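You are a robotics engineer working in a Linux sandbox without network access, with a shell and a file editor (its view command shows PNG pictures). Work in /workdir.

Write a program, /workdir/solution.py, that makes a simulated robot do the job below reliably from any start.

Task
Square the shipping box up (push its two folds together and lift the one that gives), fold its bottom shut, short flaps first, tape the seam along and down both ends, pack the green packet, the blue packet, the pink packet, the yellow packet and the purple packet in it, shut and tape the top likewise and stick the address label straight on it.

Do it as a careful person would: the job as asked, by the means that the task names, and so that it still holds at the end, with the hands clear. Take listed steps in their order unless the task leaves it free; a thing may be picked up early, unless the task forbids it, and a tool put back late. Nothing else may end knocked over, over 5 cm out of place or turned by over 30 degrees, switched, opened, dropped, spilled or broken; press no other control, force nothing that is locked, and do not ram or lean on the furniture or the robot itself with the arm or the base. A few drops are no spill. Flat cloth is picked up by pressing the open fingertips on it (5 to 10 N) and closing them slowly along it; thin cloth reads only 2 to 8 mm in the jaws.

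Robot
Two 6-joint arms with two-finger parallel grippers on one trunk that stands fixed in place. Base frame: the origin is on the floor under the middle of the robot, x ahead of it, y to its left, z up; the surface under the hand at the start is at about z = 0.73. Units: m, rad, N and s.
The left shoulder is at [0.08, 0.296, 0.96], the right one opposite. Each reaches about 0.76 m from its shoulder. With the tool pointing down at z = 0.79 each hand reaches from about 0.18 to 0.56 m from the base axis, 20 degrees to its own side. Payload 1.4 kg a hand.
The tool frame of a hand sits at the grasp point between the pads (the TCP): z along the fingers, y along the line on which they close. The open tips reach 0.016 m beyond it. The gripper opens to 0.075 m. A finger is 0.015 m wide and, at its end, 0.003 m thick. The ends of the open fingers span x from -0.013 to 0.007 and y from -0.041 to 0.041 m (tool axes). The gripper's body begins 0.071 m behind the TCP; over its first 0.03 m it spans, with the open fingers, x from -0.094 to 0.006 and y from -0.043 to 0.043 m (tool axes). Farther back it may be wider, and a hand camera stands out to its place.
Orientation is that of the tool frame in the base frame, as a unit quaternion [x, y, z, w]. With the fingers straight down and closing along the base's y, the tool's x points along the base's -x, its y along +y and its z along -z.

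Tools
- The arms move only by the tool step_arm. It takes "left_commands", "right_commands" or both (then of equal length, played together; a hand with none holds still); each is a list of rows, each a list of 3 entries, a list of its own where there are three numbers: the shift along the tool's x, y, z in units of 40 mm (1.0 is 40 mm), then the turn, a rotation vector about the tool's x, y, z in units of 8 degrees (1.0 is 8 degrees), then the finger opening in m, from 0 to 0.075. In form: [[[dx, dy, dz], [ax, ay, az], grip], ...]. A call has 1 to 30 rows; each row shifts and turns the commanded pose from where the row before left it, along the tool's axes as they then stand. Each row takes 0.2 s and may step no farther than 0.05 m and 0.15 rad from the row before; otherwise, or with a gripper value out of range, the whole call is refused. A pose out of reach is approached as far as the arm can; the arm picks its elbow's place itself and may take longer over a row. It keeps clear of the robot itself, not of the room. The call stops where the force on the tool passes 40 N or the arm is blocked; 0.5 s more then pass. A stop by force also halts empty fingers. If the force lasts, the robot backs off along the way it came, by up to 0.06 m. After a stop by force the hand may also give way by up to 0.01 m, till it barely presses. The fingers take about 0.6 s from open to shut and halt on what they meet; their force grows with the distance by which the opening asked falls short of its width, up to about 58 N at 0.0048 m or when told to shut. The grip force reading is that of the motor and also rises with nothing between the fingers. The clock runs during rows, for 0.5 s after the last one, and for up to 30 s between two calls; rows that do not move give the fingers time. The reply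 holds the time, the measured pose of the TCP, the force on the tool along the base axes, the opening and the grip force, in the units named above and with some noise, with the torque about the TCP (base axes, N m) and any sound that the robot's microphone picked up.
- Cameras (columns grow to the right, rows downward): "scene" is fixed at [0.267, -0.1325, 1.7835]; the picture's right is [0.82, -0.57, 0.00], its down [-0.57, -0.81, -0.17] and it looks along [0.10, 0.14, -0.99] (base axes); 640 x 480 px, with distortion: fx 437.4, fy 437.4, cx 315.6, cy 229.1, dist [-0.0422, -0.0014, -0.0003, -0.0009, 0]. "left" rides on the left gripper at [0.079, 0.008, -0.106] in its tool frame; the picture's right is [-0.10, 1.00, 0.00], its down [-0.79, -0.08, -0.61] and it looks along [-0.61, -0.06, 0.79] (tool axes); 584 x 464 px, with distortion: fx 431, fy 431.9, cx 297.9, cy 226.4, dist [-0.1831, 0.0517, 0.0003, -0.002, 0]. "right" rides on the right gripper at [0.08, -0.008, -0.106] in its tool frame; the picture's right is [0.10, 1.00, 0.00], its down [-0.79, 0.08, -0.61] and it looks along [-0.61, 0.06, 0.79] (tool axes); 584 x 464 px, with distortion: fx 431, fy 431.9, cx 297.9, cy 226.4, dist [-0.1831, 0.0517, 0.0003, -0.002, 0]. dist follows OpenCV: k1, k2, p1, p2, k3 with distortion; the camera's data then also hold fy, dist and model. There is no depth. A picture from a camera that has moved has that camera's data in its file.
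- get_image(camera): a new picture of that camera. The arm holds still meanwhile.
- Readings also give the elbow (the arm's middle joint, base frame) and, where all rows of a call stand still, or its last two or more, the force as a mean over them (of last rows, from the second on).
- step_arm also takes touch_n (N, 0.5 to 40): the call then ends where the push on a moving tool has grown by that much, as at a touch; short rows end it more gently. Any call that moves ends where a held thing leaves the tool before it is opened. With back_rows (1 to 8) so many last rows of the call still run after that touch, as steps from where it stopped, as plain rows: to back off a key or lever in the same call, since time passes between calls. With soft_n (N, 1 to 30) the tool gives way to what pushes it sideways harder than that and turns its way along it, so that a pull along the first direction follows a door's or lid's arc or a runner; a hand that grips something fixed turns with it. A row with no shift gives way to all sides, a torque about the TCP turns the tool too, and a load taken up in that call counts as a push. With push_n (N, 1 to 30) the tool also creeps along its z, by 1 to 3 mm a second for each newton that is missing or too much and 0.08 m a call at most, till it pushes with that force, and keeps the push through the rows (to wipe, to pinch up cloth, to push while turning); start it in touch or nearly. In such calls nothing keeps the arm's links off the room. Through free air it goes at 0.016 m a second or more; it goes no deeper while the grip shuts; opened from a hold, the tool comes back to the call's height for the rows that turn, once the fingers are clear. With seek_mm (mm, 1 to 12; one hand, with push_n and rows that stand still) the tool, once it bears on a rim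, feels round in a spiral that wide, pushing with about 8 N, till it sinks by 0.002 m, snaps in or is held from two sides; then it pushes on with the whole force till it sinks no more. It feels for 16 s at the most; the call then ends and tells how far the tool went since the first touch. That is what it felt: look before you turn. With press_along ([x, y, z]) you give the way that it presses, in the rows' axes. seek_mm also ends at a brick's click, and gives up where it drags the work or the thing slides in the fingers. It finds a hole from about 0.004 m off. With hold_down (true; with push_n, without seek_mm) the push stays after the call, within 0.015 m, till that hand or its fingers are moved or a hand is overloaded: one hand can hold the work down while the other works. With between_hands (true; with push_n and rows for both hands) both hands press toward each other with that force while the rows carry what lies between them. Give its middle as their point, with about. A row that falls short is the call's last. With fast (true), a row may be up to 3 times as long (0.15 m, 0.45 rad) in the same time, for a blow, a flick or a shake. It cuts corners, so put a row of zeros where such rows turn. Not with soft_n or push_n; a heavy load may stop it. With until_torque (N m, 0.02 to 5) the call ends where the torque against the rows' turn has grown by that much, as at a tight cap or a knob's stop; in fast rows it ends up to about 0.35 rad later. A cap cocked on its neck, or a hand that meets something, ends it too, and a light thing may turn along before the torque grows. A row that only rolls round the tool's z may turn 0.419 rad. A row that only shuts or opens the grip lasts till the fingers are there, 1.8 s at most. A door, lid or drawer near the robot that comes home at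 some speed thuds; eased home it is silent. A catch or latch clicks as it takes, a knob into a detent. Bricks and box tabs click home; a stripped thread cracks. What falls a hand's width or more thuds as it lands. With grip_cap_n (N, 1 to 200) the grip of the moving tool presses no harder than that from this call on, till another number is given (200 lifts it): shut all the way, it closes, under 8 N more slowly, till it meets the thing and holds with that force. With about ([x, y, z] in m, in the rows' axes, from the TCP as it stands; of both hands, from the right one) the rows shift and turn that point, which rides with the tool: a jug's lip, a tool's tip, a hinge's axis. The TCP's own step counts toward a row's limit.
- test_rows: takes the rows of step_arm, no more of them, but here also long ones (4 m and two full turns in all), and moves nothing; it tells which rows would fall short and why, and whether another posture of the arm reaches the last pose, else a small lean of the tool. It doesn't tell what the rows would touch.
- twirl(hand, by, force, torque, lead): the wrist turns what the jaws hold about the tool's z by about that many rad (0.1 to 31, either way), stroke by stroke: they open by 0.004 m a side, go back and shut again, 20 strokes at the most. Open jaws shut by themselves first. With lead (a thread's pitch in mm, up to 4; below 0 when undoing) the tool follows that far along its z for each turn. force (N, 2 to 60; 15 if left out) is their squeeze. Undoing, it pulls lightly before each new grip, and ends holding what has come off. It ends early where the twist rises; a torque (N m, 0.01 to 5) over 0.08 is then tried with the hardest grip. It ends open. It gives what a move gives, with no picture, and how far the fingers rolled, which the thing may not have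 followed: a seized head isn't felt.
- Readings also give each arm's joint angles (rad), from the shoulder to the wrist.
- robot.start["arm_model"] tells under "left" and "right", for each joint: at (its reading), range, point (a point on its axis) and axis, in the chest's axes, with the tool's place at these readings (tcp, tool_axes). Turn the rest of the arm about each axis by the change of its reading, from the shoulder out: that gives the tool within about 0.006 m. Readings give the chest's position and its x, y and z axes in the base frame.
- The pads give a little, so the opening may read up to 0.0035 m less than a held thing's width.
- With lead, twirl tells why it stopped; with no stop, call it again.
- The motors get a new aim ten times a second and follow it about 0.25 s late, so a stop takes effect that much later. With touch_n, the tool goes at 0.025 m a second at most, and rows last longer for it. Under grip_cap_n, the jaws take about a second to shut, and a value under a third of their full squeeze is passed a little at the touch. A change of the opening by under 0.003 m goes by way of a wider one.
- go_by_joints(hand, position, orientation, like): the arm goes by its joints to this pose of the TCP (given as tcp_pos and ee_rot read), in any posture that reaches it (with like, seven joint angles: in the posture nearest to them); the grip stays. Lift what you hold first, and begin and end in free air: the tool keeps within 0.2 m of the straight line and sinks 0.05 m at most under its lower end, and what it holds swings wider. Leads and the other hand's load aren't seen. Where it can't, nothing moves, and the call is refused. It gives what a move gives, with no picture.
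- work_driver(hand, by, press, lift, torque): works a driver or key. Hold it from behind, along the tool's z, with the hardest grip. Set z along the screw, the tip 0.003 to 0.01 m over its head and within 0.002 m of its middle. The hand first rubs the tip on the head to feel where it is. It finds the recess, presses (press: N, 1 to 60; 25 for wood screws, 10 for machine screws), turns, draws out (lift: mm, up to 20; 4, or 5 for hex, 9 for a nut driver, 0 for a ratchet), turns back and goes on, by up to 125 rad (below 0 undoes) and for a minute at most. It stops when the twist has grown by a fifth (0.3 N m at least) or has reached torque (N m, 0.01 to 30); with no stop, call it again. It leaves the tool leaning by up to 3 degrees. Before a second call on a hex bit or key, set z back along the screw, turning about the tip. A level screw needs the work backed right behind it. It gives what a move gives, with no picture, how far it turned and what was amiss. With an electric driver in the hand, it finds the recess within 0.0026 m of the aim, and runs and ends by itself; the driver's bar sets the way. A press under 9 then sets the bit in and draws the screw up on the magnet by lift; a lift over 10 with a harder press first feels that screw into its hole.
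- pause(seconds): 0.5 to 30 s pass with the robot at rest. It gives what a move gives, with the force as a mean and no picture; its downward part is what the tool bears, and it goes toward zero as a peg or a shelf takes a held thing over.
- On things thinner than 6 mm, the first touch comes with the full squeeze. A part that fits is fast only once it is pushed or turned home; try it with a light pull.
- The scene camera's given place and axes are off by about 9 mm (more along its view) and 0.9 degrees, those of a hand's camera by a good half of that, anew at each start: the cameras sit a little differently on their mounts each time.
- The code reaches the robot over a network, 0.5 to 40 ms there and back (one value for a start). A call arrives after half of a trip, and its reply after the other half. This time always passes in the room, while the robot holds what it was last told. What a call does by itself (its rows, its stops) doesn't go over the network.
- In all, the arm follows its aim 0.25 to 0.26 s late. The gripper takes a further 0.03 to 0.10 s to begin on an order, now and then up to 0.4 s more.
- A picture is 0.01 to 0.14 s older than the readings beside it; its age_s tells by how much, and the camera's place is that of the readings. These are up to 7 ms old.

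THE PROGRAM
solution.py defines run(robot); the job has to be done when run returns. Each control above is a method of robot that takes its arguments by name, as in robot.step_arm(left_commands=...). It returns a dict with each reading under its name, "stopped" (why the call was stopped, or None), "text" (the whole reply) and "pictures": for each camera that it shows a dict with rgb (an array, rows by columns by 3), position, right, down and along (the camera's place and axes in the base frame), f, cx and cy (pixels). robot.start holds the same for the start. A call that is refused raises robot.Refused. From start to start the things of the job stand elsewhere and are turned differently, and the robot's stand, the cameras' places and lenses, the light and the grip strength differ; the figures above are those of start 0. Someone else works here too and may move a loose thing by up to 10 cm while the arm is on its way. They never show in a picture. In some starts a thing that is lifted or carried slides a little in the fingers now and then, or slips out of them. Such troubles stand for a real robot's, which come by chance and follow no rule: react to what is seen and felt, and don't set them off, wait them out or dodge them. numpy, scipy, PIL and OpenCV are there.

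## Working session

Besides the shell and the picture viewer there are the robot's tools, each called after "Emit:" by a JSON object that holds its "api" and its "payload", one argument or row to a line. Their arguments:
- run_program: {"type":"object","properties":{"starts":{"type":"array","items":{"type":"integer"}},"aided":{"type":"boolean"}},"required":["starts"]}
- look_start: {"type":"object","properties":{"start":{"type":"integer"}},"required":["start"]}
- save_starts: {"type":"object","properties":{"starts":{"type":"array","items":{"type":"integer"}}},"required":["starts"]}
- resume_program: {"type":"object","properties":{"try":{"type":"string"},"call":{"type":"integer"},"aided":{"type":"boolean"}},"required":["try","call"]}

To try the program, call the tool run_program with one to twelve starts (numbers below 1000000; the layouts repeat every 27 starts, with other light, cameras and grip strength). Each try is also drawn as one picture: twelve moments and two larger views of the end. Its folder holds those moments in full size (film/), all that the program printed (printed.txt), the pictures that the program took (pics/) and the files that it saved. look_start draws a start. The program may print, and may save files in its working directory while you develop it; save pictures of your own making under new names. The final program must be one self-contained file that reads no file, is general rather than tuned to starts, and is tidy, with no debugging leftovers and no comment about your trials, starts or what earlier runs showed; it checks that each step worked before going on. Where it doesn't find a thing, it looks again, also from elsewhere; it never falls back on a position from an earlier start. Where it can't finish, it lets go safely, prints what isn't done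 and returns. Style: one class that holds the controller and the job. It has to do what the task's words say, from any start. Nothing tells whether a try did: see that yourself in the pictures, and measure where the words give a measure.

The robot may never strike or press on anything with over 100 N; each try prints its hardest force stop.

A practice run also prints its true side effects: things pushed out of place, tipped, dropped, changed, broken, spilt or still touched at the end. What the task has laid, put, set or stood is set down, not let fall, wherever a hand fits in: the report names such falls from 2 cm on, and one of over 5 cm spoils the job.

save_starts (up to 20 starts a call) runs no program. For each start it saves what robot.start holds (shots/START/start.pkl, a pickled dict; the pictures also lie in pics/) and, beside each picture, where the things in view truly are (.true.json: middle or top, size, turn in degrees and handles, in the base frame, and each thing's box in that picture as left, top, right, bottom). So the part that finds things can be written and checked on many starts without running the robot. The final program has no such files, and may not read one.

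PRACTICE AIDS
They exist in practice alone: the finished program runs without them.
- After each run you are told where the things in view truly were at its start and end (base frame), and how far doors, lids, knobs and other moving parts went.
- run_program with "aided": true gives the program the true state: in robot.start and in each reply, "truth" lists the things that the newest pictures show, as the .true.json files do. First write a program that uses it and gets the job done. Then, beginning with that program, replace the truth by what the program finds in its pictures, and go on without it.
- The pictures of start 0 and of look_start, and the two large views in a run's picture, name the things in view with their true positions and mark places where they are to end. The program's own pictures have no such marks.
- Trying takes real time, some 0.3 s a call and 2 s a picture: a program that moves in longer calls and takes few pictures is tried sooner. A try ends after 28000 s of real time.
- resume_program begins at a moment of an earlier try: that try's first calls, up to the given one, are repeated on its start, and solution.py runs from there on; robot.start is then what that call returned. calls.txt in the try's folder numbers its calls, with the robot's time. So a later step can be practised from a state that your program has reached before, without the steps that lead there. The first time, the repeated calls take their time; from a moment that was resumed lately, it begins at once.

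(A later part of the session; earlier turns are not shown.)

View /workdir/v/m2.png

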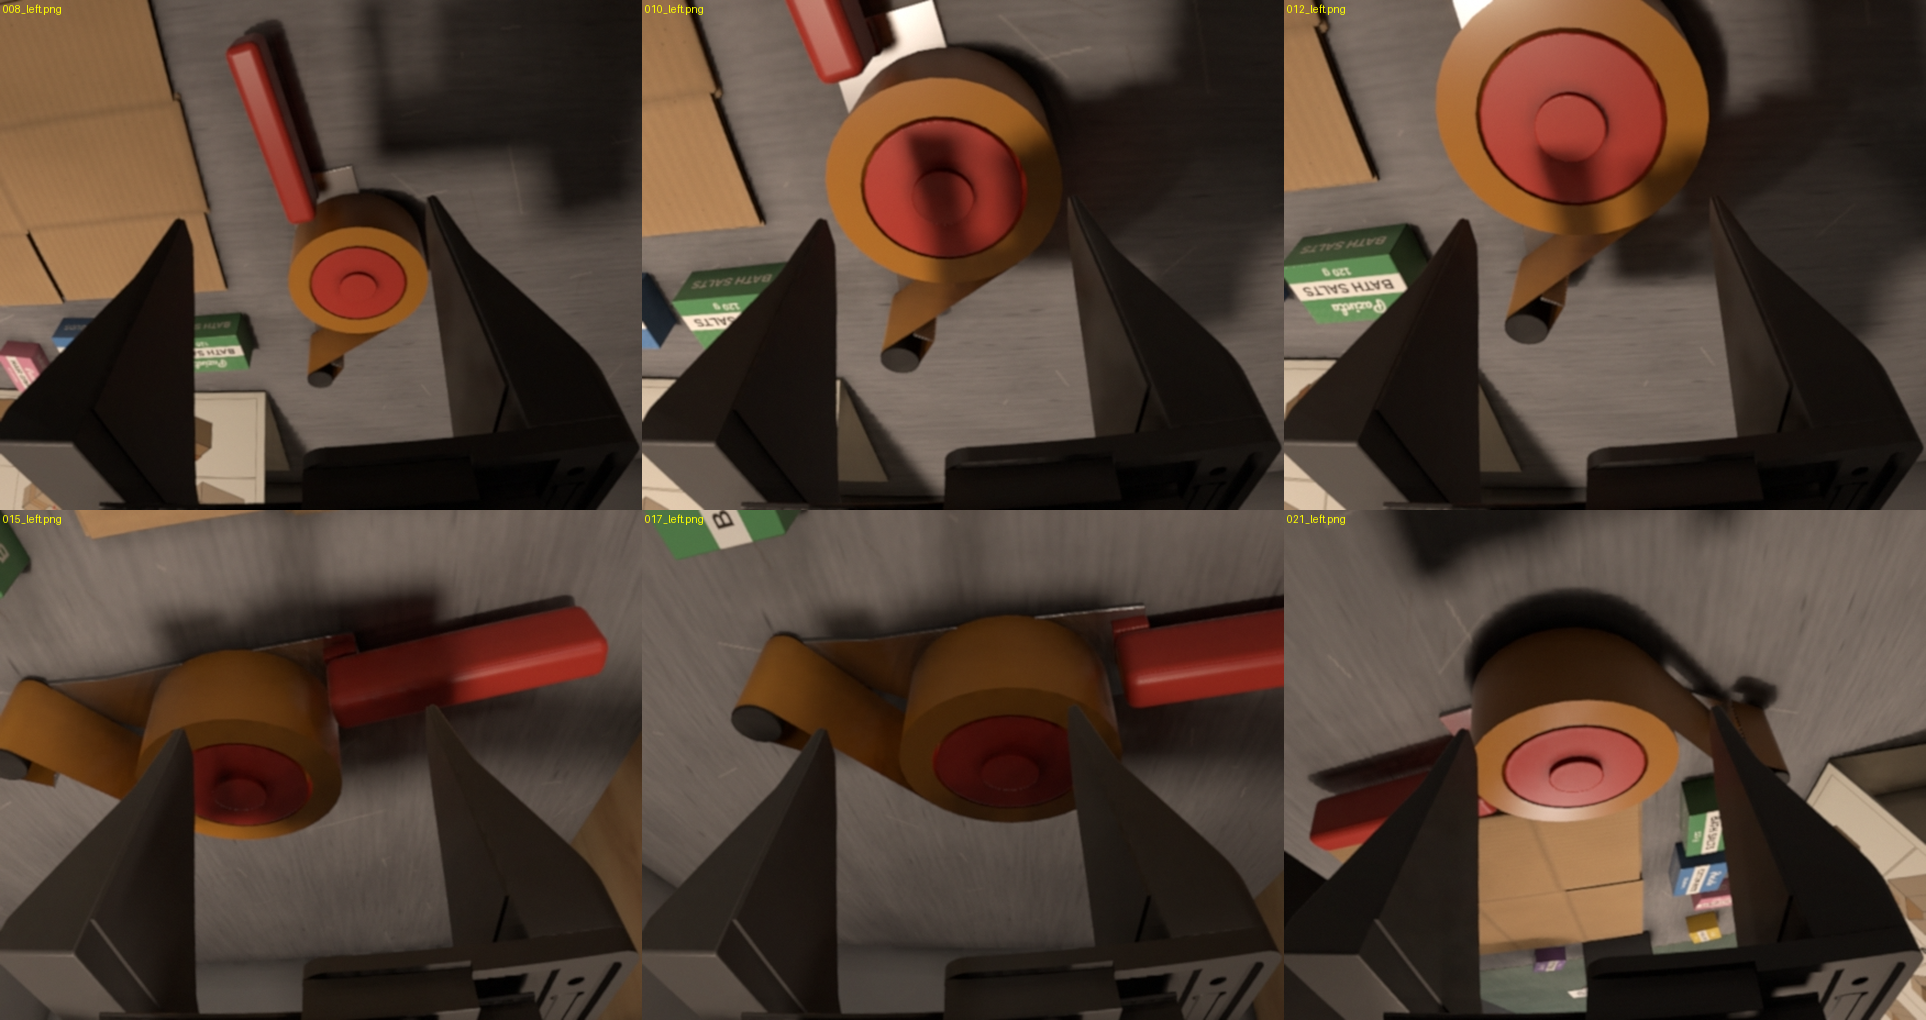

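View /workdir/v/m.png

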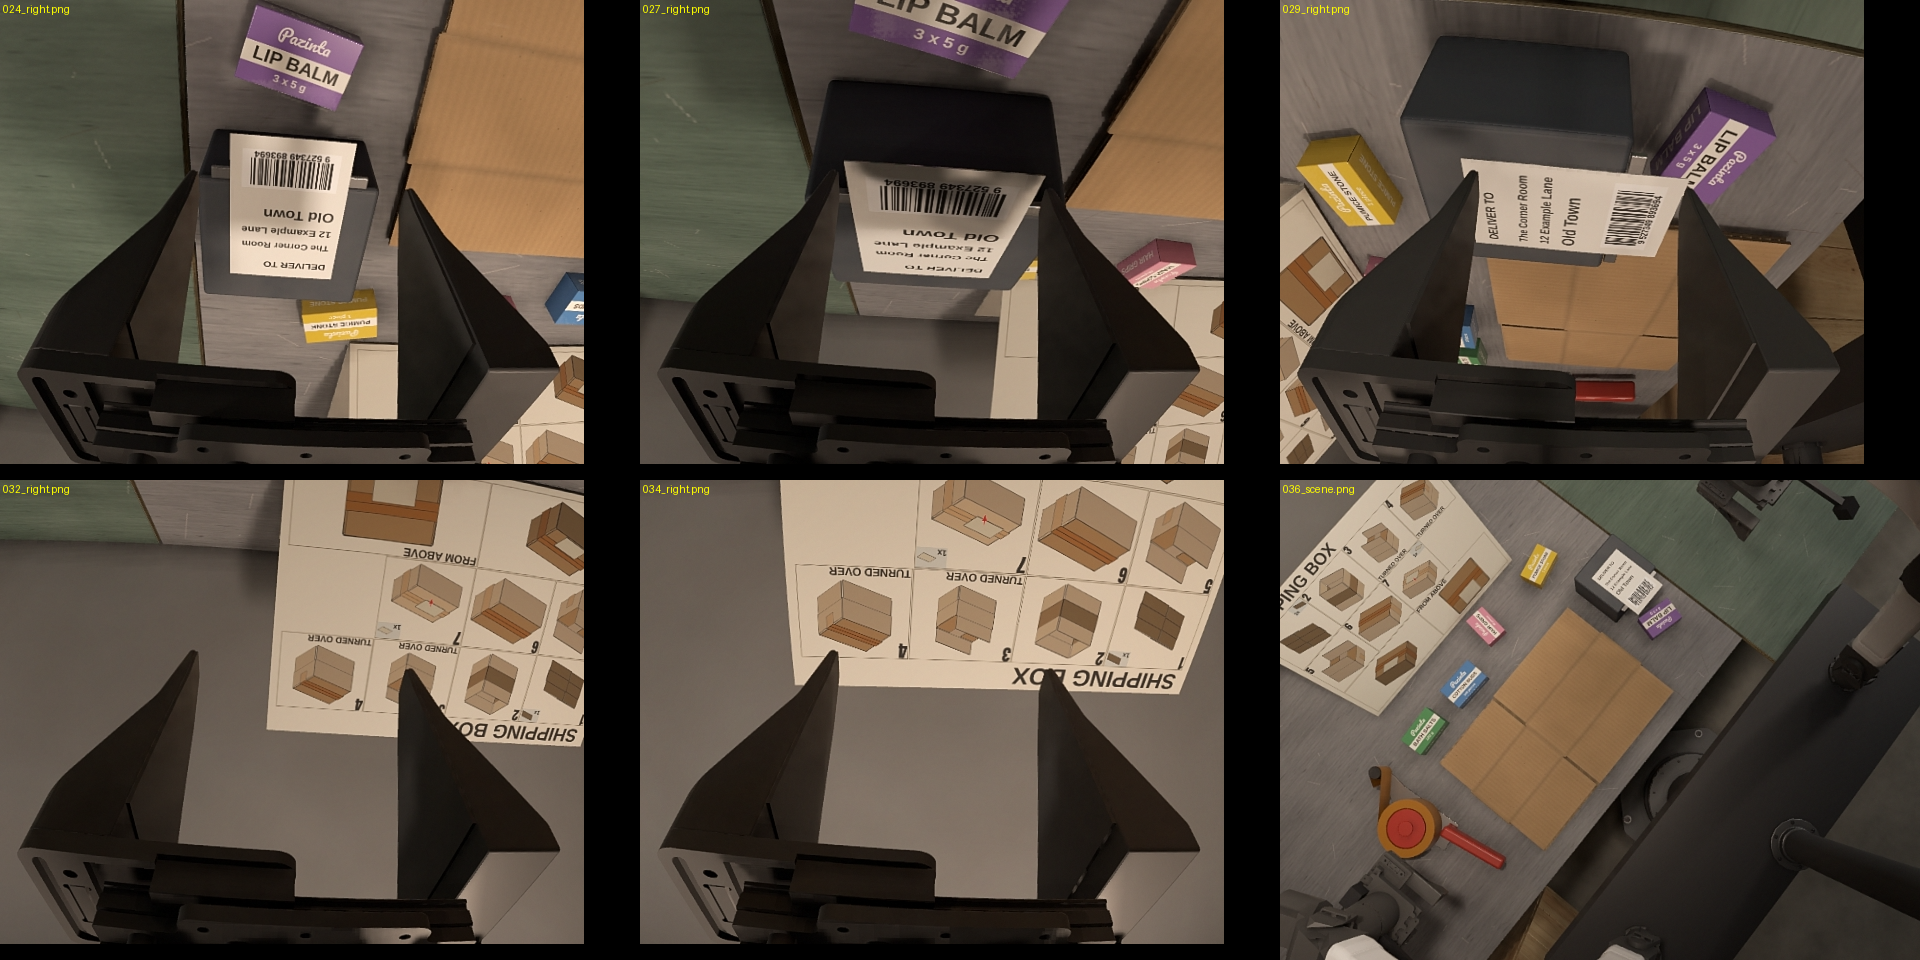

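```bash
cd /workdir; python3 -c "
from PIL import Image
d='runs/004_start9/pics/'
a=Image.open(d+'034_right.png').crop((140,0,584,220)).rotate(180).resize((1554,770),Image.LANCZOS)
b=Image.open(d+'012_left.png').crop((170,190,330,330)).resize((640,560),Image.LANCZOS)
c=Image.open(d+'021_left.png').crop((340,120,500,260)).resize((640,560),Image.LANCZOS)
e=Image.open(d+'032_right.png').crop((300,0,584,150)).rotate(180).resize((640,338),Image.LANCZOS)
W=Image.new('RGB',(1920,1330));W.paste(a,(0,0));W.paste(b.point(lambda v:min(255,v*1.7)),(0,770));W.paste(c.point(lambda v:min(255,v*2)),(640,770));W.paste(e,(1280,770));W.save('v/a.png')
"
```

```text
(no output)
```

View /workdir/v/a.png

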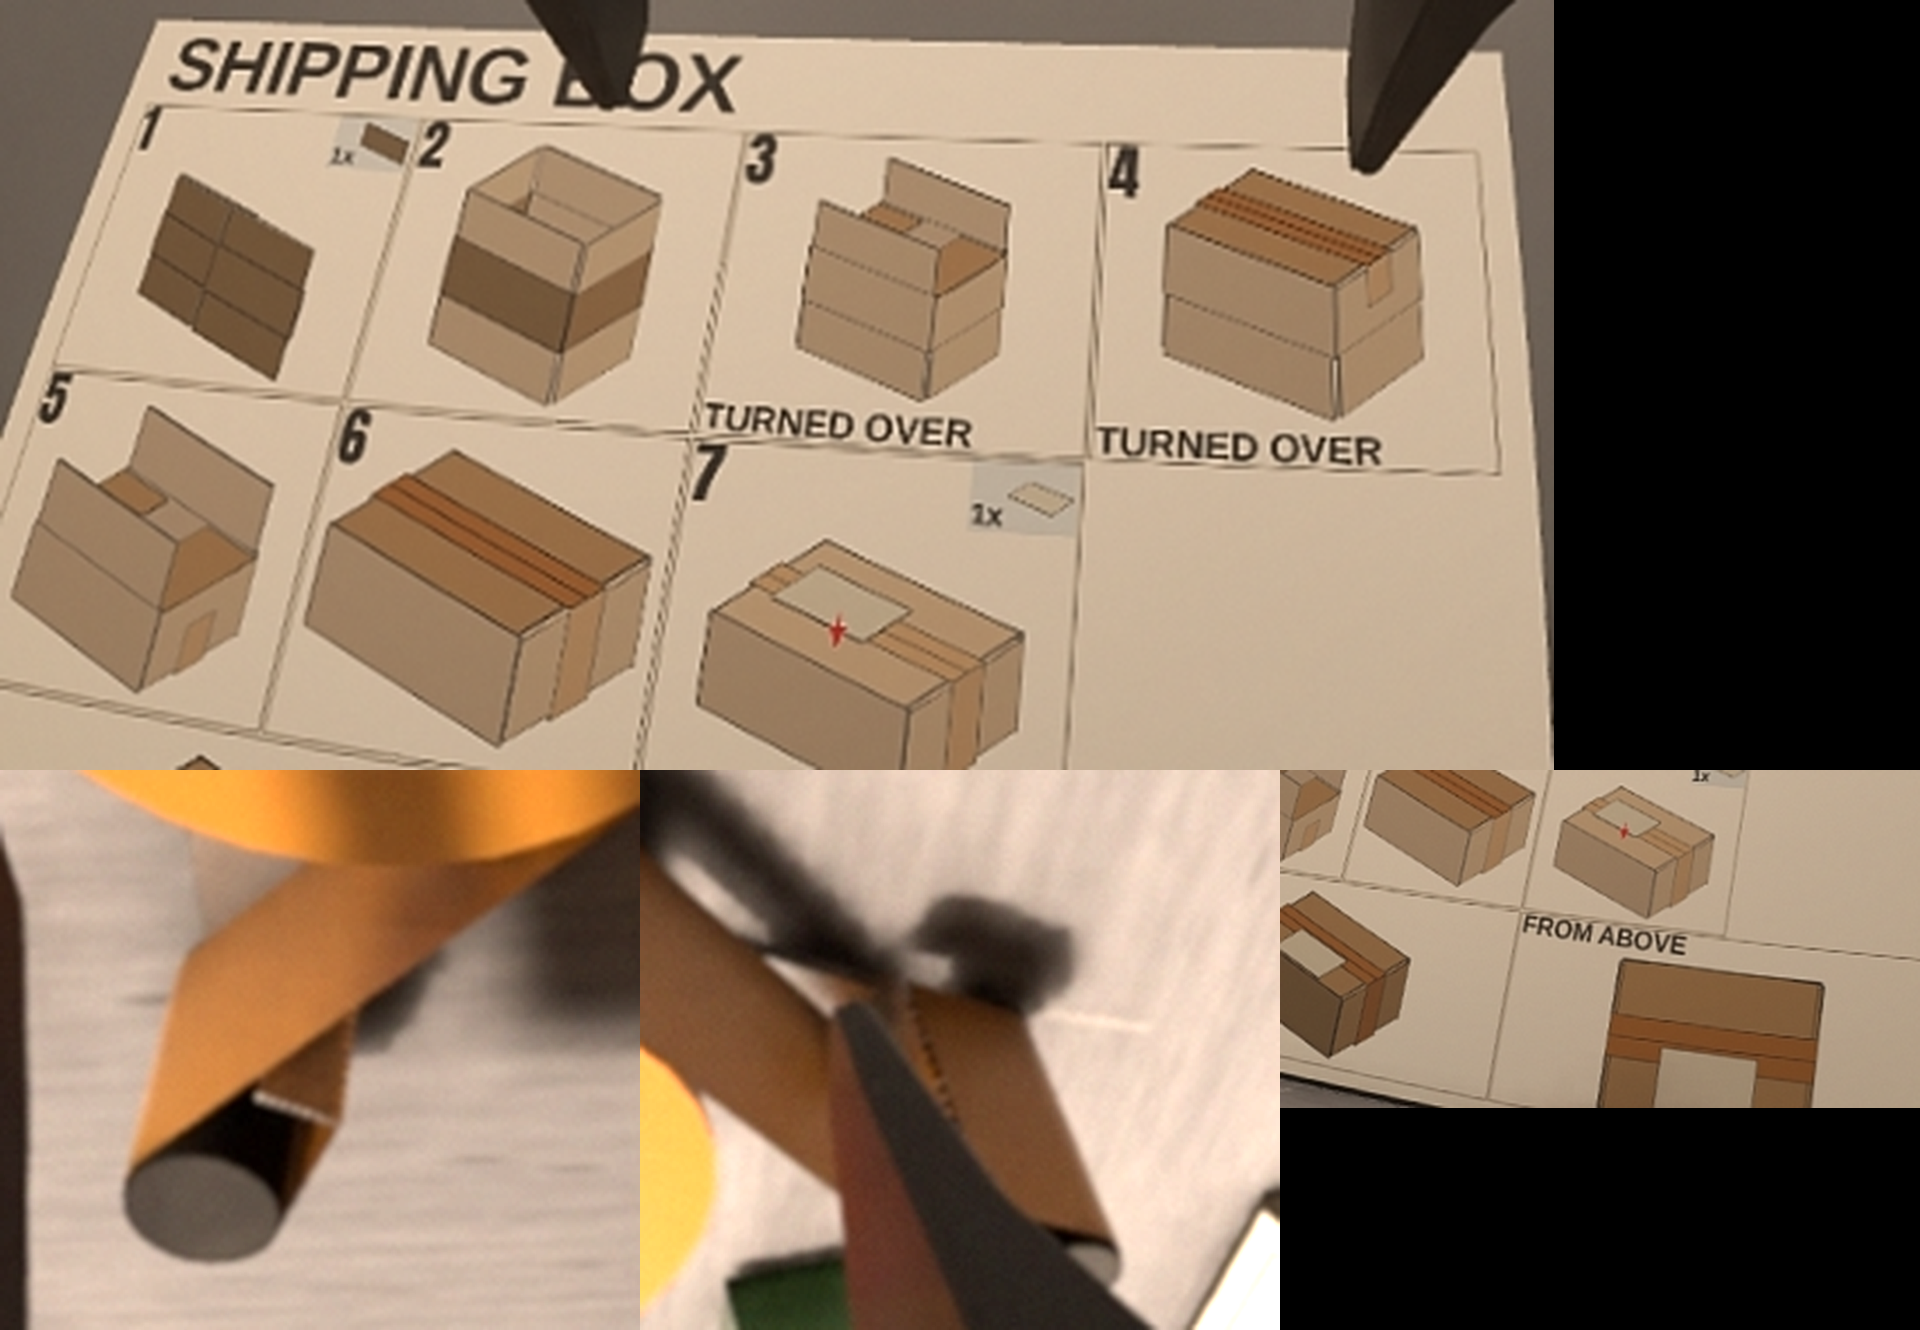

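```bash
cd /workdir; cat > dev/lib.py <<'E'
import numpy as np, time, json, pickle
import cv2
from scipy.spatial.transform import Rotation as Rot
np.set_printoptions(precision=4,suppress=True,linewidth=200)
HANDS=('left','right')
def rv(v):
    return cv2.Rodrigues(np.asarray(v,float))[0]
def logr(R): return Rot.from_matrix(R).as_rotvec()
def unit(v):
    v=np.asarray(v,float); return v/np.linalg.norm(v)
def frame(z,y):
    z=unit(z); y=np.asarray(y,float); y=unit(y-z*(y@z))
    return np.column_stack([np.cross(y,z),y,z])
def Rx(d): return rv([np.radians(d),0,0])
def Ry(d): return rv([0,np.radians(d),0])
def Rz(d): return rv([0,0,np.radians(d)])
DOWN=frame([0,0,-1],[0,1,0])
class Arm:
    def __init__(s,m,chest):
        idx=[0,1,3,4,5,6]
        s.at=np.array(m['at'])[idx]; s.rng=np.array(m['range'])[idx]
        s.pt=np.array(m['point'])[idx]+chest; s.ax=np.array(m['axis'])[idx]
        s.ax/=np.linalg.norm(s.ax,axis=1)[:,None]
        s.tcp=np.array(m['tcp'])+chest; s.R0=Rot.from_matrix(np.array(m['tool_axes']).T).as_matrix()
    def fk(s,q,full=False):
        R=np.eye(3); t=np.zeros(3); P=[];A=[]
        for i in range(6):
            p=R@s.pt[i]+t; a=R@s.ax[i]; P.append(p);A.append(a)
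            Ri=rv(a*(q[i]-s.at[i])); R=Ri@R; t=Ri@(t-p)+p
        p=R@s.tcp+t; Rt=R@s.R0
        return (p,Rt,np.array(P),np.array(A)) if full else (p,Rt)
    def jac(s,q):
        p,R,P,A=s.fk(q,True)
        return p,R,np.vstack([np.cross(A,p-P).T,A.T])
    def ik(s,p,R,q0=None,it=60,margin=0.0):
        q=np.array(s.at if q0 is None else q0,float)
        W=np.array([1,1,1,.25,.25,.25])
        for _ in range(it):
            pp,RR,J=s.jac(q)
            e=np.r_[p-pp,logr(R@RR.T)]*W
            if np.linalg.norm(e)<1e-5: break
            Jw=J*W[:,None]
            dq=Jw.T@np.linalg.solve(Jw@Jw.T+1e-4*np.eye(6),e)
            m=np.abs(dq).max()
            if m>0.4: dq*=0.4/m
            q=np.clip(q+dq,s.rng[:,0]+margin,s.rng[:,1]-margin)
        pp,RR=s.fk(q)
        return q,np.linalg.norm(p-pp),np.linalg.norm(logr(R@RR.T))
class J:
    def __init__(s,robot,state=None):
        s.r=robot; s.last=robot.start; s.log=[]
        s.arm={h:Arm(robot.start['arm_model'][h],np.array(robot.start['chest position'])) for h in HANDS} if 'arm_model' in robot.start else None
        s.cmd={h:s.pose(h) for h in HANDS}
        s.grip={h:0.075 if s.last[h+'_finger_gap']>0.07 else 0.0 for h in HANDS}
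        s.T={}
        s.see(robot.start)
    def see(s,r):
        for t in r.get('truth',[]) or []: s.T[t['name'].replace('shipping box ','')]=t
    def pose(s,h):
        return np.array(s.last[h+'_tcp_pos']),Rot.from_quat(s.last[h+'_ee_rot']).as_matrix()
    def q(s,h): return np.array(s.last[h+'_joint angles'])[[0,1,3,4,5,6]]
    def step(s,paths,tag='',**kw):
        """paths: hand -> list of (p,R,g), one per row."""
        n=max(len(v) for v in paths.values())
        for i0 in range(0,n,30):
            args={}
            for h,path in paths.items():
                rows=[];p0,R0=s.cmd[h]
                for i in range(i0,min(n,i0+30)):
                    p,R,g=path[min(i,len(path)-1)]
                    rows.append([list(map(float,R0.T@(p-p0)/0.04)),list(map(float,logr(R0.T@R)/np.radians(8))),float(g)])
                    p0,R0=p,R
                args[h+'_commands']=rows; s.cmd[h]=(p0,R0); s.grip[h]=g
            s.last=s.r.step_arm(**args,**kw); s.see(s.last)
            s.note(paths,tag)
            if s.last['stopped']:
                for h in paths: s.cmd[h]=s.pose(h)
                return False
        return True
    def note(s,hands,tag):
        s.log.append(dict(kind='step',tag=tag,cmd=dict(s.cmd),**{k:v for k,v in s.last.items() if k not in('pictures',)}))
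        out='%5.1f %s'%(s.last['clock'],tag)
        for h in hands:
            pm,Rm=s.pose(h); p,R=s.cmd[h]
            out+=' |%s %s e%s r%s F%s g%.4f/%.0f'%(h[0],np.round(pm,3),np.round((pm-p)*1000,1),np.round(np.degrees(logr(Rm@R.T)),1),s.last[h+'_ft_force'],s.last[h+'_finger_gap'],s.last[h+'_finger_force'])
        extra=[l for l in s.last['text'].split('\n') if not l.startswith(('clock','left_','right_','chest','left joints','right joints'))]
        print(out,s.last['stopped'] or '',' '.join(extra))
    def line(s,a,b,n):
        w=logr(a[1].T@b[1])
        return [(a[0]+(b[0]-a[0])*(i+1)/n,a[1]@rv(w*(i+1)/n),b[2]) for i in range(n)]
    def count(s,a,b,v):
        return int(max(1,np.ceil(np.linalg.norm(b[0]-a[0])/v),np.ceil(np.linalg.norm(logr(a[1].T@b[1]))/min(0.14,v*5))))
    def go(s,left=None,right=None,v=0.04,tag='',hold=0,**kw):
        """each: list of waypoints (p,R,g) or one waypoint; same number for both."""
        W={h:(w if isinstance(w,list) else [w]) for h,w in (('left',left),('right',right)) if w is not None}
        cur={h:(*s.cmd[h],s.grip[h]) for h in W}; paths={h:[] for h in W}
        for k in range(max(len(w) for w in W.values())):
            nxt={}
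            for h,w in W.items():
                w=tuple(w[min(k,len(w)-1)])+(None,None)
                nxt[h]=tuple(cur[h][i] if w[i] is None else (np.array(w[i],float) if i<2 else w[i]) for i in range(3))
            n=max(s.count(cur[h],nxt[h],v) for h in W)
            for h in W: paths[h]+=s.line(cur[h],nxt[h],n)
            cur=nxt
        for h in W: paths[h]+=[cur[h]]*hold
        return s.step(paths,tag,**kw)
    def pic(s,c,tag=''):
        r=s.r.get_image(camera=c); s.see(r)
        p=r['pictures'][c]
        s.log.append(dict(kind='pic',tag=tag,cam=c,pic={k:v for k,v in p.items() if k!='rgb'},truth=r.get('truth'),**{k:v for k,v in s.last.items() if k not in('pictures','truth')}))
        return p
    def box(s,c='scene'):
        if c: s.pic(c)
        b=s.T['shipping box']
        print('   BOX',b['centre'],'yaw',b['yaw'],'tilt',b['tilt'],{k.replace('bottom flap','B').replace('top flap','T'):t['now'] for k,t in s.T.items() if 'now' in t})
    def save(s):
        pickle.dump(s.log,open('log.pkl','wb'))
def run(robot):
    j=J(robot)
    try: main(j)
    finally: j.save()
E
cat > dev/mk.sh <<'E'
#!/bin/bash
cat /workdir/dev/lib.py "$@" > /workdir/solution.py
E
chmod +x dev/mk.sh
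cat > dev/e_cal.py <<'E'
def main(j):
    rng=np.random.default_rng(1)
    park={'left':([0.25,0.5,1.05],DOWN),'right':([0.25,-0.5,1.05],DOWN)}
    j.go(left=park['left'],right=park['right']); j.pic('scene')
    for h,sg in (('left',1),('right',-1)):
        a=j.arm[h]; n=0
        while n<24:
            tgt=np.array([rng.uniform(0.42,0.6),rng.uniform(-0.2,0.3),0.74])
            p=np.array([rng.uniform(0.25,0.55),sg*rng.uniform(-0.12,0.42),rng.uniform(0.9,1.08)])
            R=Rz(rng.uniform(-110,110))@rv(np.r_[rng.uniform(-1,1,2),0]*0.9)@DOWN
            cam=p+R@[0.079,0,-0.106]; al=R@[-0.61,0,0.79]
            if unit(tgt-cam)@(R@unit([-0.5,0,0.86]))<0.95 or cam[2]<0.93: continue
            q=j.q(h); ok=True
            for pp,RR,_ in j.line(j.cmd[h],(p,R,0),8):
                q,e,er=a.ik(pp,RR,q,margin=0.1,it=15)
                if e>1e-3 or er>1e-2 or (pp+RR@[0.079,0,-0.106])[2]<0.9: ok=False;break
            if not ok: continue
            j.go(**{h:(p,R)},hold=1); j.pic(h); n+=1
        j.go(**{h:park[h]})
E
dev/mk.sh dev/e_cal.py
```

```text
(no output)
```

Emit:
{"api": "run_program", "payload": {
  "starts": [9,3,16],
  "aided": true
}}

```text
start 9: the program ran to its end; ended at 127 s after 100 calls; force stops 0; side effects: none; picture: runs/005_start9/film.png
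truly, at the start (base frame, m): shipping box middle [0.415, 0.185, 0.732], turned -90.0 degrees; green packet middle [0.61, 0.27, 0.746], turned -87.0 degrees; shipping box inside top [0.37, 0.185, 0.818], turned -90.0 degrees; blue packet middle [0.61, 0.15, 0.745], turned -92.0 degrees; pink packet middle [0.654, 0.033, 0.742], turned -7.0 degrees; yellow packet middle [0.651, -0.132, 0.744], turned -78.0 degrees; purple packet middle [0.391, -0.2, 0.742], turned 75.0 degrees; address label middle [0.48, -0.2, 0.805], turned -90.0 degrees; shipping box back bottom flap middle [0.321, 0.015, 0.742], turned to 0.0 degrees (shut 90.0, open 0.0); shipping box back wall middle [0.415, 0.015, 0.742], turned to 178.0 degrees (shut 90.0, open 0.0); shipping box left bottom flap middle [0.325, 0.22, 0.739], turned to 0.0 degrees (shut 90.0, open 0.0); shipping box back top flap middle [0.509, 0.015, 0.742], turned to 0.0 degrees (shut 90.0, open 0.0); label feeder middle [0.506, -0.2, 0.767], turned -90.0 degrees; shipping box front bottom flap middle [0.321, 0.185, 0.732], turned to 0.0 degrees (shut 90.0, open 0.0); shipping box left wall middle [0.415, 0.22, 0.739], turned to 2.0 degrees (shut 90.0, open 0.0); shipping box left top flap middle [0.505, 0.22, 0.739], turned to 0.0 degrees (shut 90.0, open 0.0)
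truly, at the end (base frame, m): green packet middle [0.61, 0.27, 0.746], turned -87.0 degrees; shipping box inside top [0.37, 0.185, 0.818], turned -90.0 degrees; blue packet middle [0.61, 0.15, 0.745], turned -92.0 degrees; pink packet middle [0.654, 0.033, 0.742], turned -7.0 degrees; yellow packet middle [0.651, -0.132, 0.744], turned -78.0 degrees; purple packet middle [0.391, -0.2, 0.742], turned 75.0 degrees; address label middle [0.48, -0.2, 0.805], turned -90.0 degrees; shipping box front bottom flap middle [0.321, 0.185, 0.732], turned to 0.0 degrees (shut 90.0, open 0.0); shipping box left bottom flap middle [0.325, 0.22, 0.739], turned to 0.0 degrees (shut 90.0, open 0.0); shipping box back bottom flap middle [0.321, 0.015, 0.742], turned to 0.0 degrees (shut 90.0, open 0.0); shipping box right bottom flap middle [0.325, -0.02, 0.735], turned to -0.0 degrees (shut 90.0, open 0.0); shipping box left wall middle [0.415, 0.22, 0.739], turned to 2.0 degrees (shut 90.0, open 0.0); shipping box back wall middle [0.415, 0.015, 0.742], turned to 178.0 degrees (shut 90.0, open 0.0); shipping box right wall middle [0.415, -0.02, 0.735], turned to 2.0 degrees (shut 90.0, open 0.0); label feeder middle [0.506, -0.2, 0.767], turned -90.0 degrees; shipping box left top flap middle [0.505, 0.22, 0.739], turned to 0.0 degrees (shut 90.0, open 0.0)
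truly, parts that move: shipping box back bottom flap turns from 90 (shut) to 0 (open) degrees: 0 at the start, 0 to 0 on the way, 0 at the end; shipping box back wall turns from 90 (shut) to 0 (open) degrees: 178 at the start, 178 to 178 on the way, 178 at the end; shipping box left bottom flap turns from 90 (shut) to 0 (open) degrees: 0 at the start, 0 to 0 on the way, 0 at the end; shipping box back top flap turns from 90 (shut) to 0 (open) degrees: 0 at the start, 0 to 0 on the way, 0 at the end; shipping box front bottom flap turns from 90 (shut) to 0 (open) degrees: 0 at the start, 0 to 0 on the way, 0 at the end; shipping box left wall turns from 90 (shut) to 0 (open) degrees: 2 at the start, 2 to 2 on the way, 2 at the end; shipping box left top flap turns from 90 (shut) to 0 (open) degrees: 0 at the start, 0 to 0 on the way, 0 at the end; shipping box front top flap turns from 90 (shut) to 0 (open) degrees: 0 at the start, 0 to 0 on the way, 0 at the end
6: joint 6 at its end (1 is at the shoulder); short by 0.006 m and 0.07 rad)
 85.0  |r [0.347 0.025 0.866] e[  0.7 114.  -39. ] r[-3.8  1.   2.3] F[5.8, 3.4, -0.3] g0.0750/0  
 87.2  |r [0.338 0.122 0.905] e[ -4.1 108.  -37.9] r[-2.4  3.3  3.6] F[-1.8, -5.3, -0.3] g0.0750/0  right hand out of reach, approached as far as the arm can: row 8 (row 8: the arm would meet the other arm; short by 0.006 m and 0.052 rad)
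 89.3  |r [ 0.386 -0.035  1.005] e[  7.  119.5 -44.2] r[-3.1  3.9  3.5] F[3.9, 3.9, 0.5] g0.0750/0  
 91.1  |r [0.315 0.049 0.899] e[  1.3 109.3 -31.8] r[-2.4  2.6  3.7] F[0.5, -0.3, 2.5] g0.0750/0  
 93.1  |r [0.365 0.11  0.902] e[ -6.4 111.3 -41.3] r[-3.   2.9  3.9] F[-1.2, -0.2, -0.6] g0.0750/0  
 95.7  |r [0.273 0.018 0.97 ] e[  9.  114.9 -37.3] r[-2.   3.3  3. ] F[2.5, 4.0, 1.4] g0.0750/0  
 97.3  |r [0.292 0.086 0.946] e[-17.4 -23.4 -17.5] r[-23.9   8.1   1.7] F[-4.1, -26.9, 5.8] g0.0744/0  right hand out of reach, approached as far as the arm can: row 5 (row 5: the arm would meet the other arm; short by 0.02 m and 0.035 rad)
101.1  |r [ 0.398 -0.015  0.888] e[-13.7  57.2 -21.1] r[-7.5  5.4  2.2] F[5.8, 4.4, 0.2] g0.0751/0  
103.2  |r [ 0.302 -0.22   1.049] e[ 8.4 67.3 18.9] r[-7.8  5.7  1.5] F[1.9, 0.6, 0.4] g0.0751/0  
107.2  |r [ 0.309 -0.263  1.005] e[ 0.8 62.8 23.5] r[-6.9  5.3  1.3] F[-2.6, -0.8, -0.7] g0.0751/0  
109.6  |r [ 0.287 -0.079  0.955] e[-7.8 45.4  2.9] r[-4.2  5.7  4.4] F[-2.6, -5.4, -2.2] g0.0751/0  right hand out of reach, approached as far as the arm can: row 9 (row 9: joint 4 at its end (1 is at the shoulder); short by 0.011 m and 0.07 rad)
112.8  |r [ 0.392 -0.121  1.016] e[ 2.1 62.1 -9.2] r[-5.6  5.8  4.7] F[0.8, 3.1, -1.0] g0.0751/0  
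114.5  |r [ 0.431 -0.007  0.94 ] e[-16.6  45.2  -7.3] r[-4.7  4.5  4.4] F[-2.4, -3.2, -0.6] g0.0751/0  right hand out of reach, approached as far as the arm can: row 5 (row 5: joint 4 at its end (1 is at the shoulder); short by 0.012 m and 0.017 rad)
118.1  |r [ 0.249 -0.167  0.989] e[-1.4 38.  18.4] r[-5.1  4.3  5. ] F[1.6, 2.2, 2.0] g0.0751/0  
121.7  |r [ 0.422 -0.233  1.048] e[ 5.2 55.6  7.7] r[-5.   4.8  4.1] F[-2.3, 1.8, -3.7] g0.0751/0  
125.0  |r [0.27  0.077 1.037] e[-16.1  41.8  -4.7] r[-4.2  4.9  4.5] F[-1.4, -4.5, -3.1] g0.0751/0  
127.4  |r [ 0.272 -0.246  1.063] e[ 22.2 254.3  12.9] r[ 5.2 -7.8  6.2] F[-0.7, 0.6, -2.0] g0.0751/0  right hand out of reach, approached as far as the arm can: row 9 (row 9: joint 4 at its end (1 is at the shoulder); short by 0.02 m and 0.035 rad)

start 3: the program ran to its end; ended at 142 s after 100 calls; force stops 0; side effects: none; picture: runs/005_start3/film.png
truly, at the start (base frame, m): shipping box middle [0.415, 0.235, 0.732], turned -90.0 degrees; green packet middle [0.61, 0.32, 0.746], turned -87.0 degrees; shipping box inside top [0.37, 0.235, 0.818], turned -90.0 degrees; blue packet middle [0.61, 0.2, 0.745], turned -92.0 degrees; pink packet middle [0.637, 0.057, 0.742], turned 10.0 degrees; yellow packet middle [0.623, -0.127, 0.744], turned -37.0 degrees; purple packet middle [0.359, -0.153, 0.742], turned -110.0 degrees; address label middle [0.48, -0.15, 0.805], turned -90.0 degrees; shipping box left bottom flap middle [0.325, 0.27, 0.739], turned to 0.0 degrees (shut 90.0, open 0.0); shipping box front bottom flap middle [0.321, 0.235, 0.732], turned to 0.0 degrees (shut 90.0, open 0.0); shipping box left wall middle [0.415, 0.27, 0.739], turned to 2.0 degrees (shut 90.0, open 0.0);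 red rag middle [0.505, -0.588, 0.747]; shipping box left top flap middle [0.505, 0.27, 0.739], turned to 0.0 degrees (shut 90.0, open 0.0); shipping box front top flap middle [0.509, 0.235, 0.732], turned to 0.0 degrees (shut 90.0, open 0.0); shipping box back bottom flap middle [0.321, 0.065, 0.742], turned to 0.0 degrees (shut 90.0, open 0.0); shipping box back wall middle [0.415, 0.065, 0.742], turned to 178.0 degrees (shut 90.0, open 0.0)
truly, at the end (base frame, m): green packet middle [0.61, 0.32, 0.746], turned -87.0 degrees; shipping box inside top [0.37, 0.235, 0.818], turned -90.0 degrees; blue packet middle [0.61, 0.2, 0.745], turned -92.0 degrees; pink packet middle [0.637, 0.057, 0.742], turned 10.0 degrees; yellow packet middle [0.623, -0.127, 0.744], turned -37.0 degrees; purple packet middle [0.359, -0.153, 0.742], turned -110.0 degrees; address label middle [0.48, -0.15, 0.805], turned -90.0 degrees; small tub middle [0.04, 0.698, 1.0], turned 90.0 degrees; shipping box left bottom flap middle [0.325, 0.27, 0.739], turned to 0.0 degrees (shut 90.0, open 0.0); red tape gun middle [0.474, 0.459, 0.759], turned 10.0 degrees; red rag middle [0.505, -0.588, 0.747]; shipping box front bottom flap middle [0.321, 0.235, 0.732], turned to 0.0 degrees (shut 90.0, open 0.0); shipping box left wall middle [0.415, 0.27, 0.739], turned to 2.0 degrees (shut 90.0, open 0.0); shipping box left top flap middle [0.505, 0.27, 0.739], turned to 0.0 degrees (shut 90.0, open 0.0)
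truly, parts that move: shipping box left bottom flap turns from 90 (shut) to 0 (open) degrees: 0 at the start, 0 to 0 on the way, 0 at the end; shipping box front bottom flap turns from 90 (shut) to 0 (open) degrees: 0 at the start, 0 to 0 on the way, 0 at the end; shipping box left wall turns from 90 (shut) to 0 (open) degrees: 2 at the start, 2 to 2 on the way, 2 at the end; shipping box left top flap turns from 90 (shut) to 0 (open) degrees: 0 at the start, 0 to 0 on the way, 0 at the end; shipping box front top flap turns from 90 (shut) to 0 (open) degrees: 0 at the start, 0 to 0 on the way, 0 at the end; shipping box back bottom flap turns from 90 (shut) to 0 (open) degrees: 0 at the start, 0 to 0 on the way, 0 at the end; shipping box back wall turns from 90 (shut) to 0 (open) degrees: 178 at the start, 178 to 178 on the way, 178 at the end; shipping box back top flap turns from 90 (shut) to 0 (open) degrees: 0 at the start, 0 to 0 on the way, 0 at the end
.6 -20.1] r[-0.2  0.8 -0.2] F[-4.7, -4.4, 0.9] g0.0750/0  
 75.6  |r [ 0.397 -0.209  0.957] e[ 26.   11.7 -23.1] r[-0.6 -0.6  0.2] F[4.0, 0.3, 1.3] g0.0750/0  
 77.5  |r [ 0.306 -0.003  0.9  ] e[ 27.1  11.8 -18.8] r[ 0.1 -0.1  0.4] F[0.4, -0.2, 2.7] g0.0750/0  
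 79.2  |r [0.332 0.027 1.053] e[ 24.2  11.  -23.4] r[-0.4 -0.9 -0. ] F[-6.1, -2.1, -2.8] g0.0750/0  
 82.4  |r [ 0.463 -0.217  0.945] e[ 23.1  10.5 -24.7] r[-0.7  0.7 -0.3] F[2.2, 1.3, 0.5] g0.0750/0  
 86.9  |r [ 0.376 -0.124  1.018] e[ 25.7  10.6 -28.7] r[-0.3  0.4  0.2] F[0.2, -0.9, -1.8] g0.0750/0  
 90.3  |r [ 0.342 -0.145  0.994] e[ 26.   10.9 -19.3] r[ 0.5 -0.2 -0.5] F[1.1, 1.5, 1.9] g0.0750/0  
 94.2  |r [ 0.529 -0.102  1.014] e[ 25.4  12.  -16.9] r[-0.7 -1.   0.3] F[2.9, 0.6, 1.4] g0.0750/0  
 98.8  |r [ 0.372 -0.078  0.879] e[ 25.5  11.  -26.4] r[-0.2  1.1 -0.8] F[6.8, 1.2, -0.5] g0.0750/0  
101.1  |r [0.366 0.024 0.922] e[ 23.9   9.5 -20.7] r[-0.1  0.2  0.3] F[1.7, 1.1, 1.6] g0.0750/0  
103.0  |r [ 0.402 -0.142  1.018] e[ 23.3  12.3 -30.7] r[-0.8  0.6 -0.5] F[-4.0, -0.9, -5.0] g0.0750/0  
104.8  |r [ 0.343 -0.05   0.914] e[ 28.9  10.5 -16.2] r[-0.1 -0.6 -0.2] F[1.1, -0.4, 1.8] g0.0750/0  
106.8  |r [0.394 0.006 0.919] e[ 21.9   7.8 -23.5] r[-0.8 -0.1  0.3] F[-4.9, -2.1, -1.3] g0.0750/0  
109.3  |r [ 0.292 -0.082  0.985] e[ 28.6  15.2 -22.3] r[ 0.6  0.2 -0.3] F[2.2, 3.4, 0.9] g0.0750/0  
111.3  |r [0.334 0.116 0.941] e[ 24.8   6.6 -22.1] r[-0.9  0.5 -0.1] F[-3.4, -8.1, -0.7] g0.0750/0  
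115.0  |r [ 0.44  -0.06   0.893] e[ 28.7  12.2 -16.6] r[-0.  -1.8  0.3] F[-0.2, 0.1, 0.6] g0.0750/0  
117.2  |r [ 0.32  -0.28   1.007] e[ 26.4   7.  -23.8] r[-0.8 -0.2 -0.4] F[1.5, 0.0, 1.7] g0.0750/0  
121.1  |r [ 0.333 -0.315  0.957] e[ 24.4  10.1 -24.3] r[ 0.4  0.2 -0.6] F[2.3, -2.1, -1.1] g0.0750/0  
123.7  |r [ 0.318 -0.116  0.927] e[ 23.1   7.5 -24.7] r[ 0.5  0.4 -0.2] F[-3.0, -4.3, -1.3] g0.0750/0  
126.8  |r [ 0.414 -0.172  0.996] e[ 24.   10.6 -28.5] r[-0.7  0.5 -0.2] F[-0.8, 0.1, -2.7] g0.0750/0  
128.5  |r [ 0.472 -0.046  0.931] e[ 23.9   6.4 -16.7] r[-0.2 -0.8 -0. ] F[-6.2, -6.3, -1.7] g0.0750/0  
132.1  |r [ 0.278 -0.193  0.948] e[ 27.  12. -22.] r[-1.1 -0.4  0.4] F[2.8, 1.2, 2.1] g0.0750/0  
135.6  |r [ 0.439 -0.276  1.016] e[ 22.3  12.9 -23.4] r[-0.5 -0.2  0. ] F[-0.6, 0.4, -0.5] g0.0750/0  
139.0  |r [0.312 0.046 1.017] e[ 25.7  10.5 -24.8] r[-0.1 -0.2  0. ] F[-3.6, -5.8, -3.9] g0.0750/0  
142.3  |r [ 0.275 -0.484  1.029] e[ 25.   16.2 -20.7] r[-0.1 -0.5  0. ] F[-4.6, 4.7, -4.6] g0.0750/0

start 16: the program ran to its end; ended at 137 s after 100 calls; force stops 0; side effects: none; picture: runs/005_start16/film.png
truly, at the start (base frame, m): shipping box middle [0.415, 0.235, 0.732], turned -90.0 degrees; green packet middle [0.61, 0.32, 0.746], turned -87.0 degrees; shipping box inside top [0.37, 0.235, 0.818], turned -90.0 degrees; blue packet middle [0.61, 0.2, 0.745], turned -92.0 degrees; pink packet middle [0.633, 0.083, 0.742], turned -59.0 degrees; yellow packet middle [0.649, -0.114, 0.744], turned -131.0 degrees; purple packet middle [0.293, -0.139, 0.742], turned 33.0 degrees; address label middle [0.48, -0.15, 0.805], turned -90.0 degrees; red rag middle [0.505, -0.588, 0.747]; shipping box left bottom flap middle [0.325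, 0.27, 0.739], turned to 0.0 degrees (shut 90.0, open 0.0); shipping box front bottom flap middle [0.321, 0.235, 0.732], turned to 0.0 degrees (shut 90.0, open 0.0); shipping box left wall middle [0.415, 0.27, 0.739], turned to 2.0 degrees (shut 90.0, open 0.0); shipping box back bottom flap middle [0.321, 0.065, 0.742], turned to 0.0 degrees (shut 90.0, open 0.0); label feeder middle [0.506, -0.15, 0.767], turned -90.0 degrees; shipping box left top flap middle [0.505, 0.27, 0.739], turned to 0.0 degrees (shut 90.0, open 0.0); white rag tray middle [0.635, -0.585, 0.742], turned -90.0 degrees
truly, at the end (base frame, m): shipping box middle [0.415, 0.235, 0.732], turned -90.0 degrees; green packet middle [0.61, 0.32, 0.746], turned -87.0 degrees; shipping box inside top [0.37, 0.235, 0.818], turned -90.0 degrees; blue packet middle [0.61, 0.2, 0.745], turned -92.0 degrees; pink packet middle [0.633, 0.083, 0.742], turned -59.0 degrees; yellow packet middle [0.649, -0.114, 0.744], turned -131.0 degrees; purple packet middle [0.293, -0.139, 0.742], turned 33.0 degrees; address label middle [0.48, -0.15, 0.805], turned -90.0 degrees; shipping box front bottom flap middle [0.321, 0.235, 0.732], turned to 0.0 degrees (shut 90.0, open 0.0); shipping box left bottom flap middle [0.325, 0.27, 0.739], turned to 0.0 degrees (shut 90.0, open 0.0); shipping box back bottom flap middle [0.321, 0.065, 0.742], turned to 0.0 degrees (shut 90.0, open 0.0); shipping box right bottom flap middle [0.325, 0.03, 0.735], turned to -0.0 degrees (shut 90.0, open 0.0); shipping box left wall middle [0.415, 0.27, 0.739], turned to 2.0 degrees (shut 90.0, open 0.0); shipping box back wall middle [0.415, 0.065, 0.742], turned to 178.0 degrees (shut 90.0, open 0.0); red rag middle [0.505, -0.588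, 0.747]; shipping box left top flap middle [0.505, 0.27, 0.739], turned to 0.0 degrees (shut 90.0, open 0.0)
truly, parts that move: shipping box left bottom flap turns from 90 (shut) to 0 (open) degrees: 0 at the start, 0 to 0 on the way, 0 at the end; shipping box front bottom flap turns from 90 (shut) to 0 (open) degrees: 0 at the start, 0 to 0 on the way, 0 at the end; shipping box left wall turns from 90 (shut) to 0 (open) degrees: 2 at the start, 2 to 2 on the way, 2 at the end; shipping box back bottom flap turns from 90 (shut) to 0 (open) degrees: 0 at the start, 0 to 0 on the way, 0 at the end; shipping box left top flap turns from 90 (shut) to 0 (open) degrees: 0 at the start, 0 to 0 on the way, 0 at the end; shipping box back wall turns from 90 (shut) to 0 (open) degrees: 178 at the start, 178 to 178 on the way, 178 at the end; shipping box back top flap turns from 90 (shut) to 0 (open) degrees: 0 at the start, 0 to 0 on the way, 0 at the end; shipping box front top flap turns from 90 (shut) to 0 (open) degrees: 0 at the start, 0 to 0 on the way, 0 at the end
.8  18.6 -31.2] r[ 0.5  0.1 -0.2] F[-5.5, -4.9, 0.3] g0.0752/0  
 70.4  |r [ 0.42  -0.201  0.945] e[ 48.2  19.6 -35.1] r[-0.9 -0.9  0. ] F[2.9, 1.3, 1.1] g0.0752/0  
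 72.3  |r [0.323 0.005 0.888] e[ 43.9  20.1 -30.8] r[ 0.3 -0.3  0.4] F[0.1, -0.8, 2.2] g0.0752/0  
 74.1  |r [0.348 0.036 1.042] e[ 40.9  19.6 -34.9] r[-0.2 -1.   0.1] F[-5.1, -1.9, -1.8] g0.0752/0  
 77.2  |r [ 0.484 -0.208  0.933] e[ 43.3  19.7 -36.5] r[-0.6  0.5 -0.6] F[1.9, 0.4, 1.2] g0.0752/0  
 81.8  |r [ 0.397 -0.114  1.014] e[ 47.   21.2 -33.1] r[-0.  -0.7  0.2] F[3.2, 1.4, 0.8] g0.0752/0  
 85.2  |r [ 0.36  -0.136  0.981] e[ 43.3  20.2 -32. ] r[ 0.5 -0.  -0.4] F[1.5, 0.4, 1.6] g0.0752/0  
 89.1  |r [ 0.546 -0.094  1.002] e[ 41.9  20.2 -28.6] r[-0.6 -0.9  0.2] F[2.2, 0.9, 1.7] g0.0752/0  
 93.7  |r [ 0.39  -0.069  0.868] e[ 43.   19.7 -37.5] r[-0.2  1.1 -0.5] F[6.0, 0.9, -0.5] g0.0752/0  
 96.0  |r [0.386 0.034 0.91 ] e[ 43.8  19.8 -33.1] r[-0.3  0.3  0.3] F[3.3, 3.6, 1.5] g0.0752/0  
 98.0  |r [ 0.422 -0.134  1.008] e[ 43.1  19.6 -41.3] r[-0.7  0.3 -0.6] F[-2.4, -0.3, -1.8] g0.0752/0  
 99.7  |r [ 0.361 -0.042  0.902] e[ 46.8  18.6 -29.2] r[-0.2 -0.9 -0.3] F[0.4, -1.2, 1.7] g0.0752/0  
101.7  |r [0.413 0.017 0.91 ] e[ 41.5  18.4 -33.2] r[-0.8 -0.8  0.4] F[-4.6, -1.8, -1.0] g0.0752/0  
104.2  |r [ 0.31  -0.074  0.971] e[ 45.9  23.  -35.5] r[ 0.4 -0.  -0.5] F[2.1, 3.4, 1.5] g0.0752/0  
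106.2  |r [0.351 0.125 0.93 ] e[ 42.1  15.1 -33.2] r[-0.9 -0.   0.2] F[-2.8, -6.4, -1.0] g0.0752/0  
110.0  |r [ 0.454 -0.053  0.878] e[ 43.3  19.1 -31.1] r[-0.2 -1.2  0.4] F[-4.2, -1.2, -0.8] g0.0752/0  
112.1  |r [ 0.34  -0.27   0.996] e[ 46.9  17.4 -34.8] r[-0.8 -0.2 -0.3] F[1.9, -1.1, 1.7] g0.0752/0  
116.1  |r [ 0.351 -0.304  0.946] e[ 42.8  21.2 -34.7] r[ 0.5 -0.2 -0.5] F[0.3, -0.2, -1.1] g0.0752/0  
118.7  |r [ 0.335 -0.104  0.919] e[ 40.7  19.8 -32.4] r[0.5 0.  0.1] F[-3.8, -4.7, -0.9] g0.0752/0  
121.8  |r [ 0.432 -0.162  0.984] e[ 42.8  20.4 -41.1] r[-0.8  0.4 -0.3] F[-1.3, 0.4, -3.3] g0.0752/0  
123.5  |r [ 0.493 -0.035  0.916] e[ 44.7  16.8 -31.1] r[-0.4 -0.5  0. ] F[-6.4, -6.0, -2.8] g0.0752/0  
127.1  |r [ 0.293 -0.185  0.935] e[ 42.7  19.8 -35.4] r[-1.   0.4  0.5] F[3.1, 0.8, 1.8] g0.0752/0  
130.6  |r [ 0.457 -0.269  1.006] e[ 40.7  20.1 -34.3] r[-0.5 -0.5 -0.4] F[-3.8, 1.7, -1.3] g0.0752/0  
134.0  |r [0.328 0.055 1.008] e[ 42.  20. -34.] r[ 0.1 -0.3  0.5] F[0.0, -0.3, -0.9] g0.0752/0  
137.3  |r [ 0.292 -0.478  1.017] e[ 42.3  22.2 -33.2] r[ 0.2 -1.1 -0.2] F[-4.4, 3.3, -3.6] g0.0752/0
```

```bash
ls /workdir/runs
```

```text
003_start2
004_start9
005_start16
005_start3
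005_start9
```

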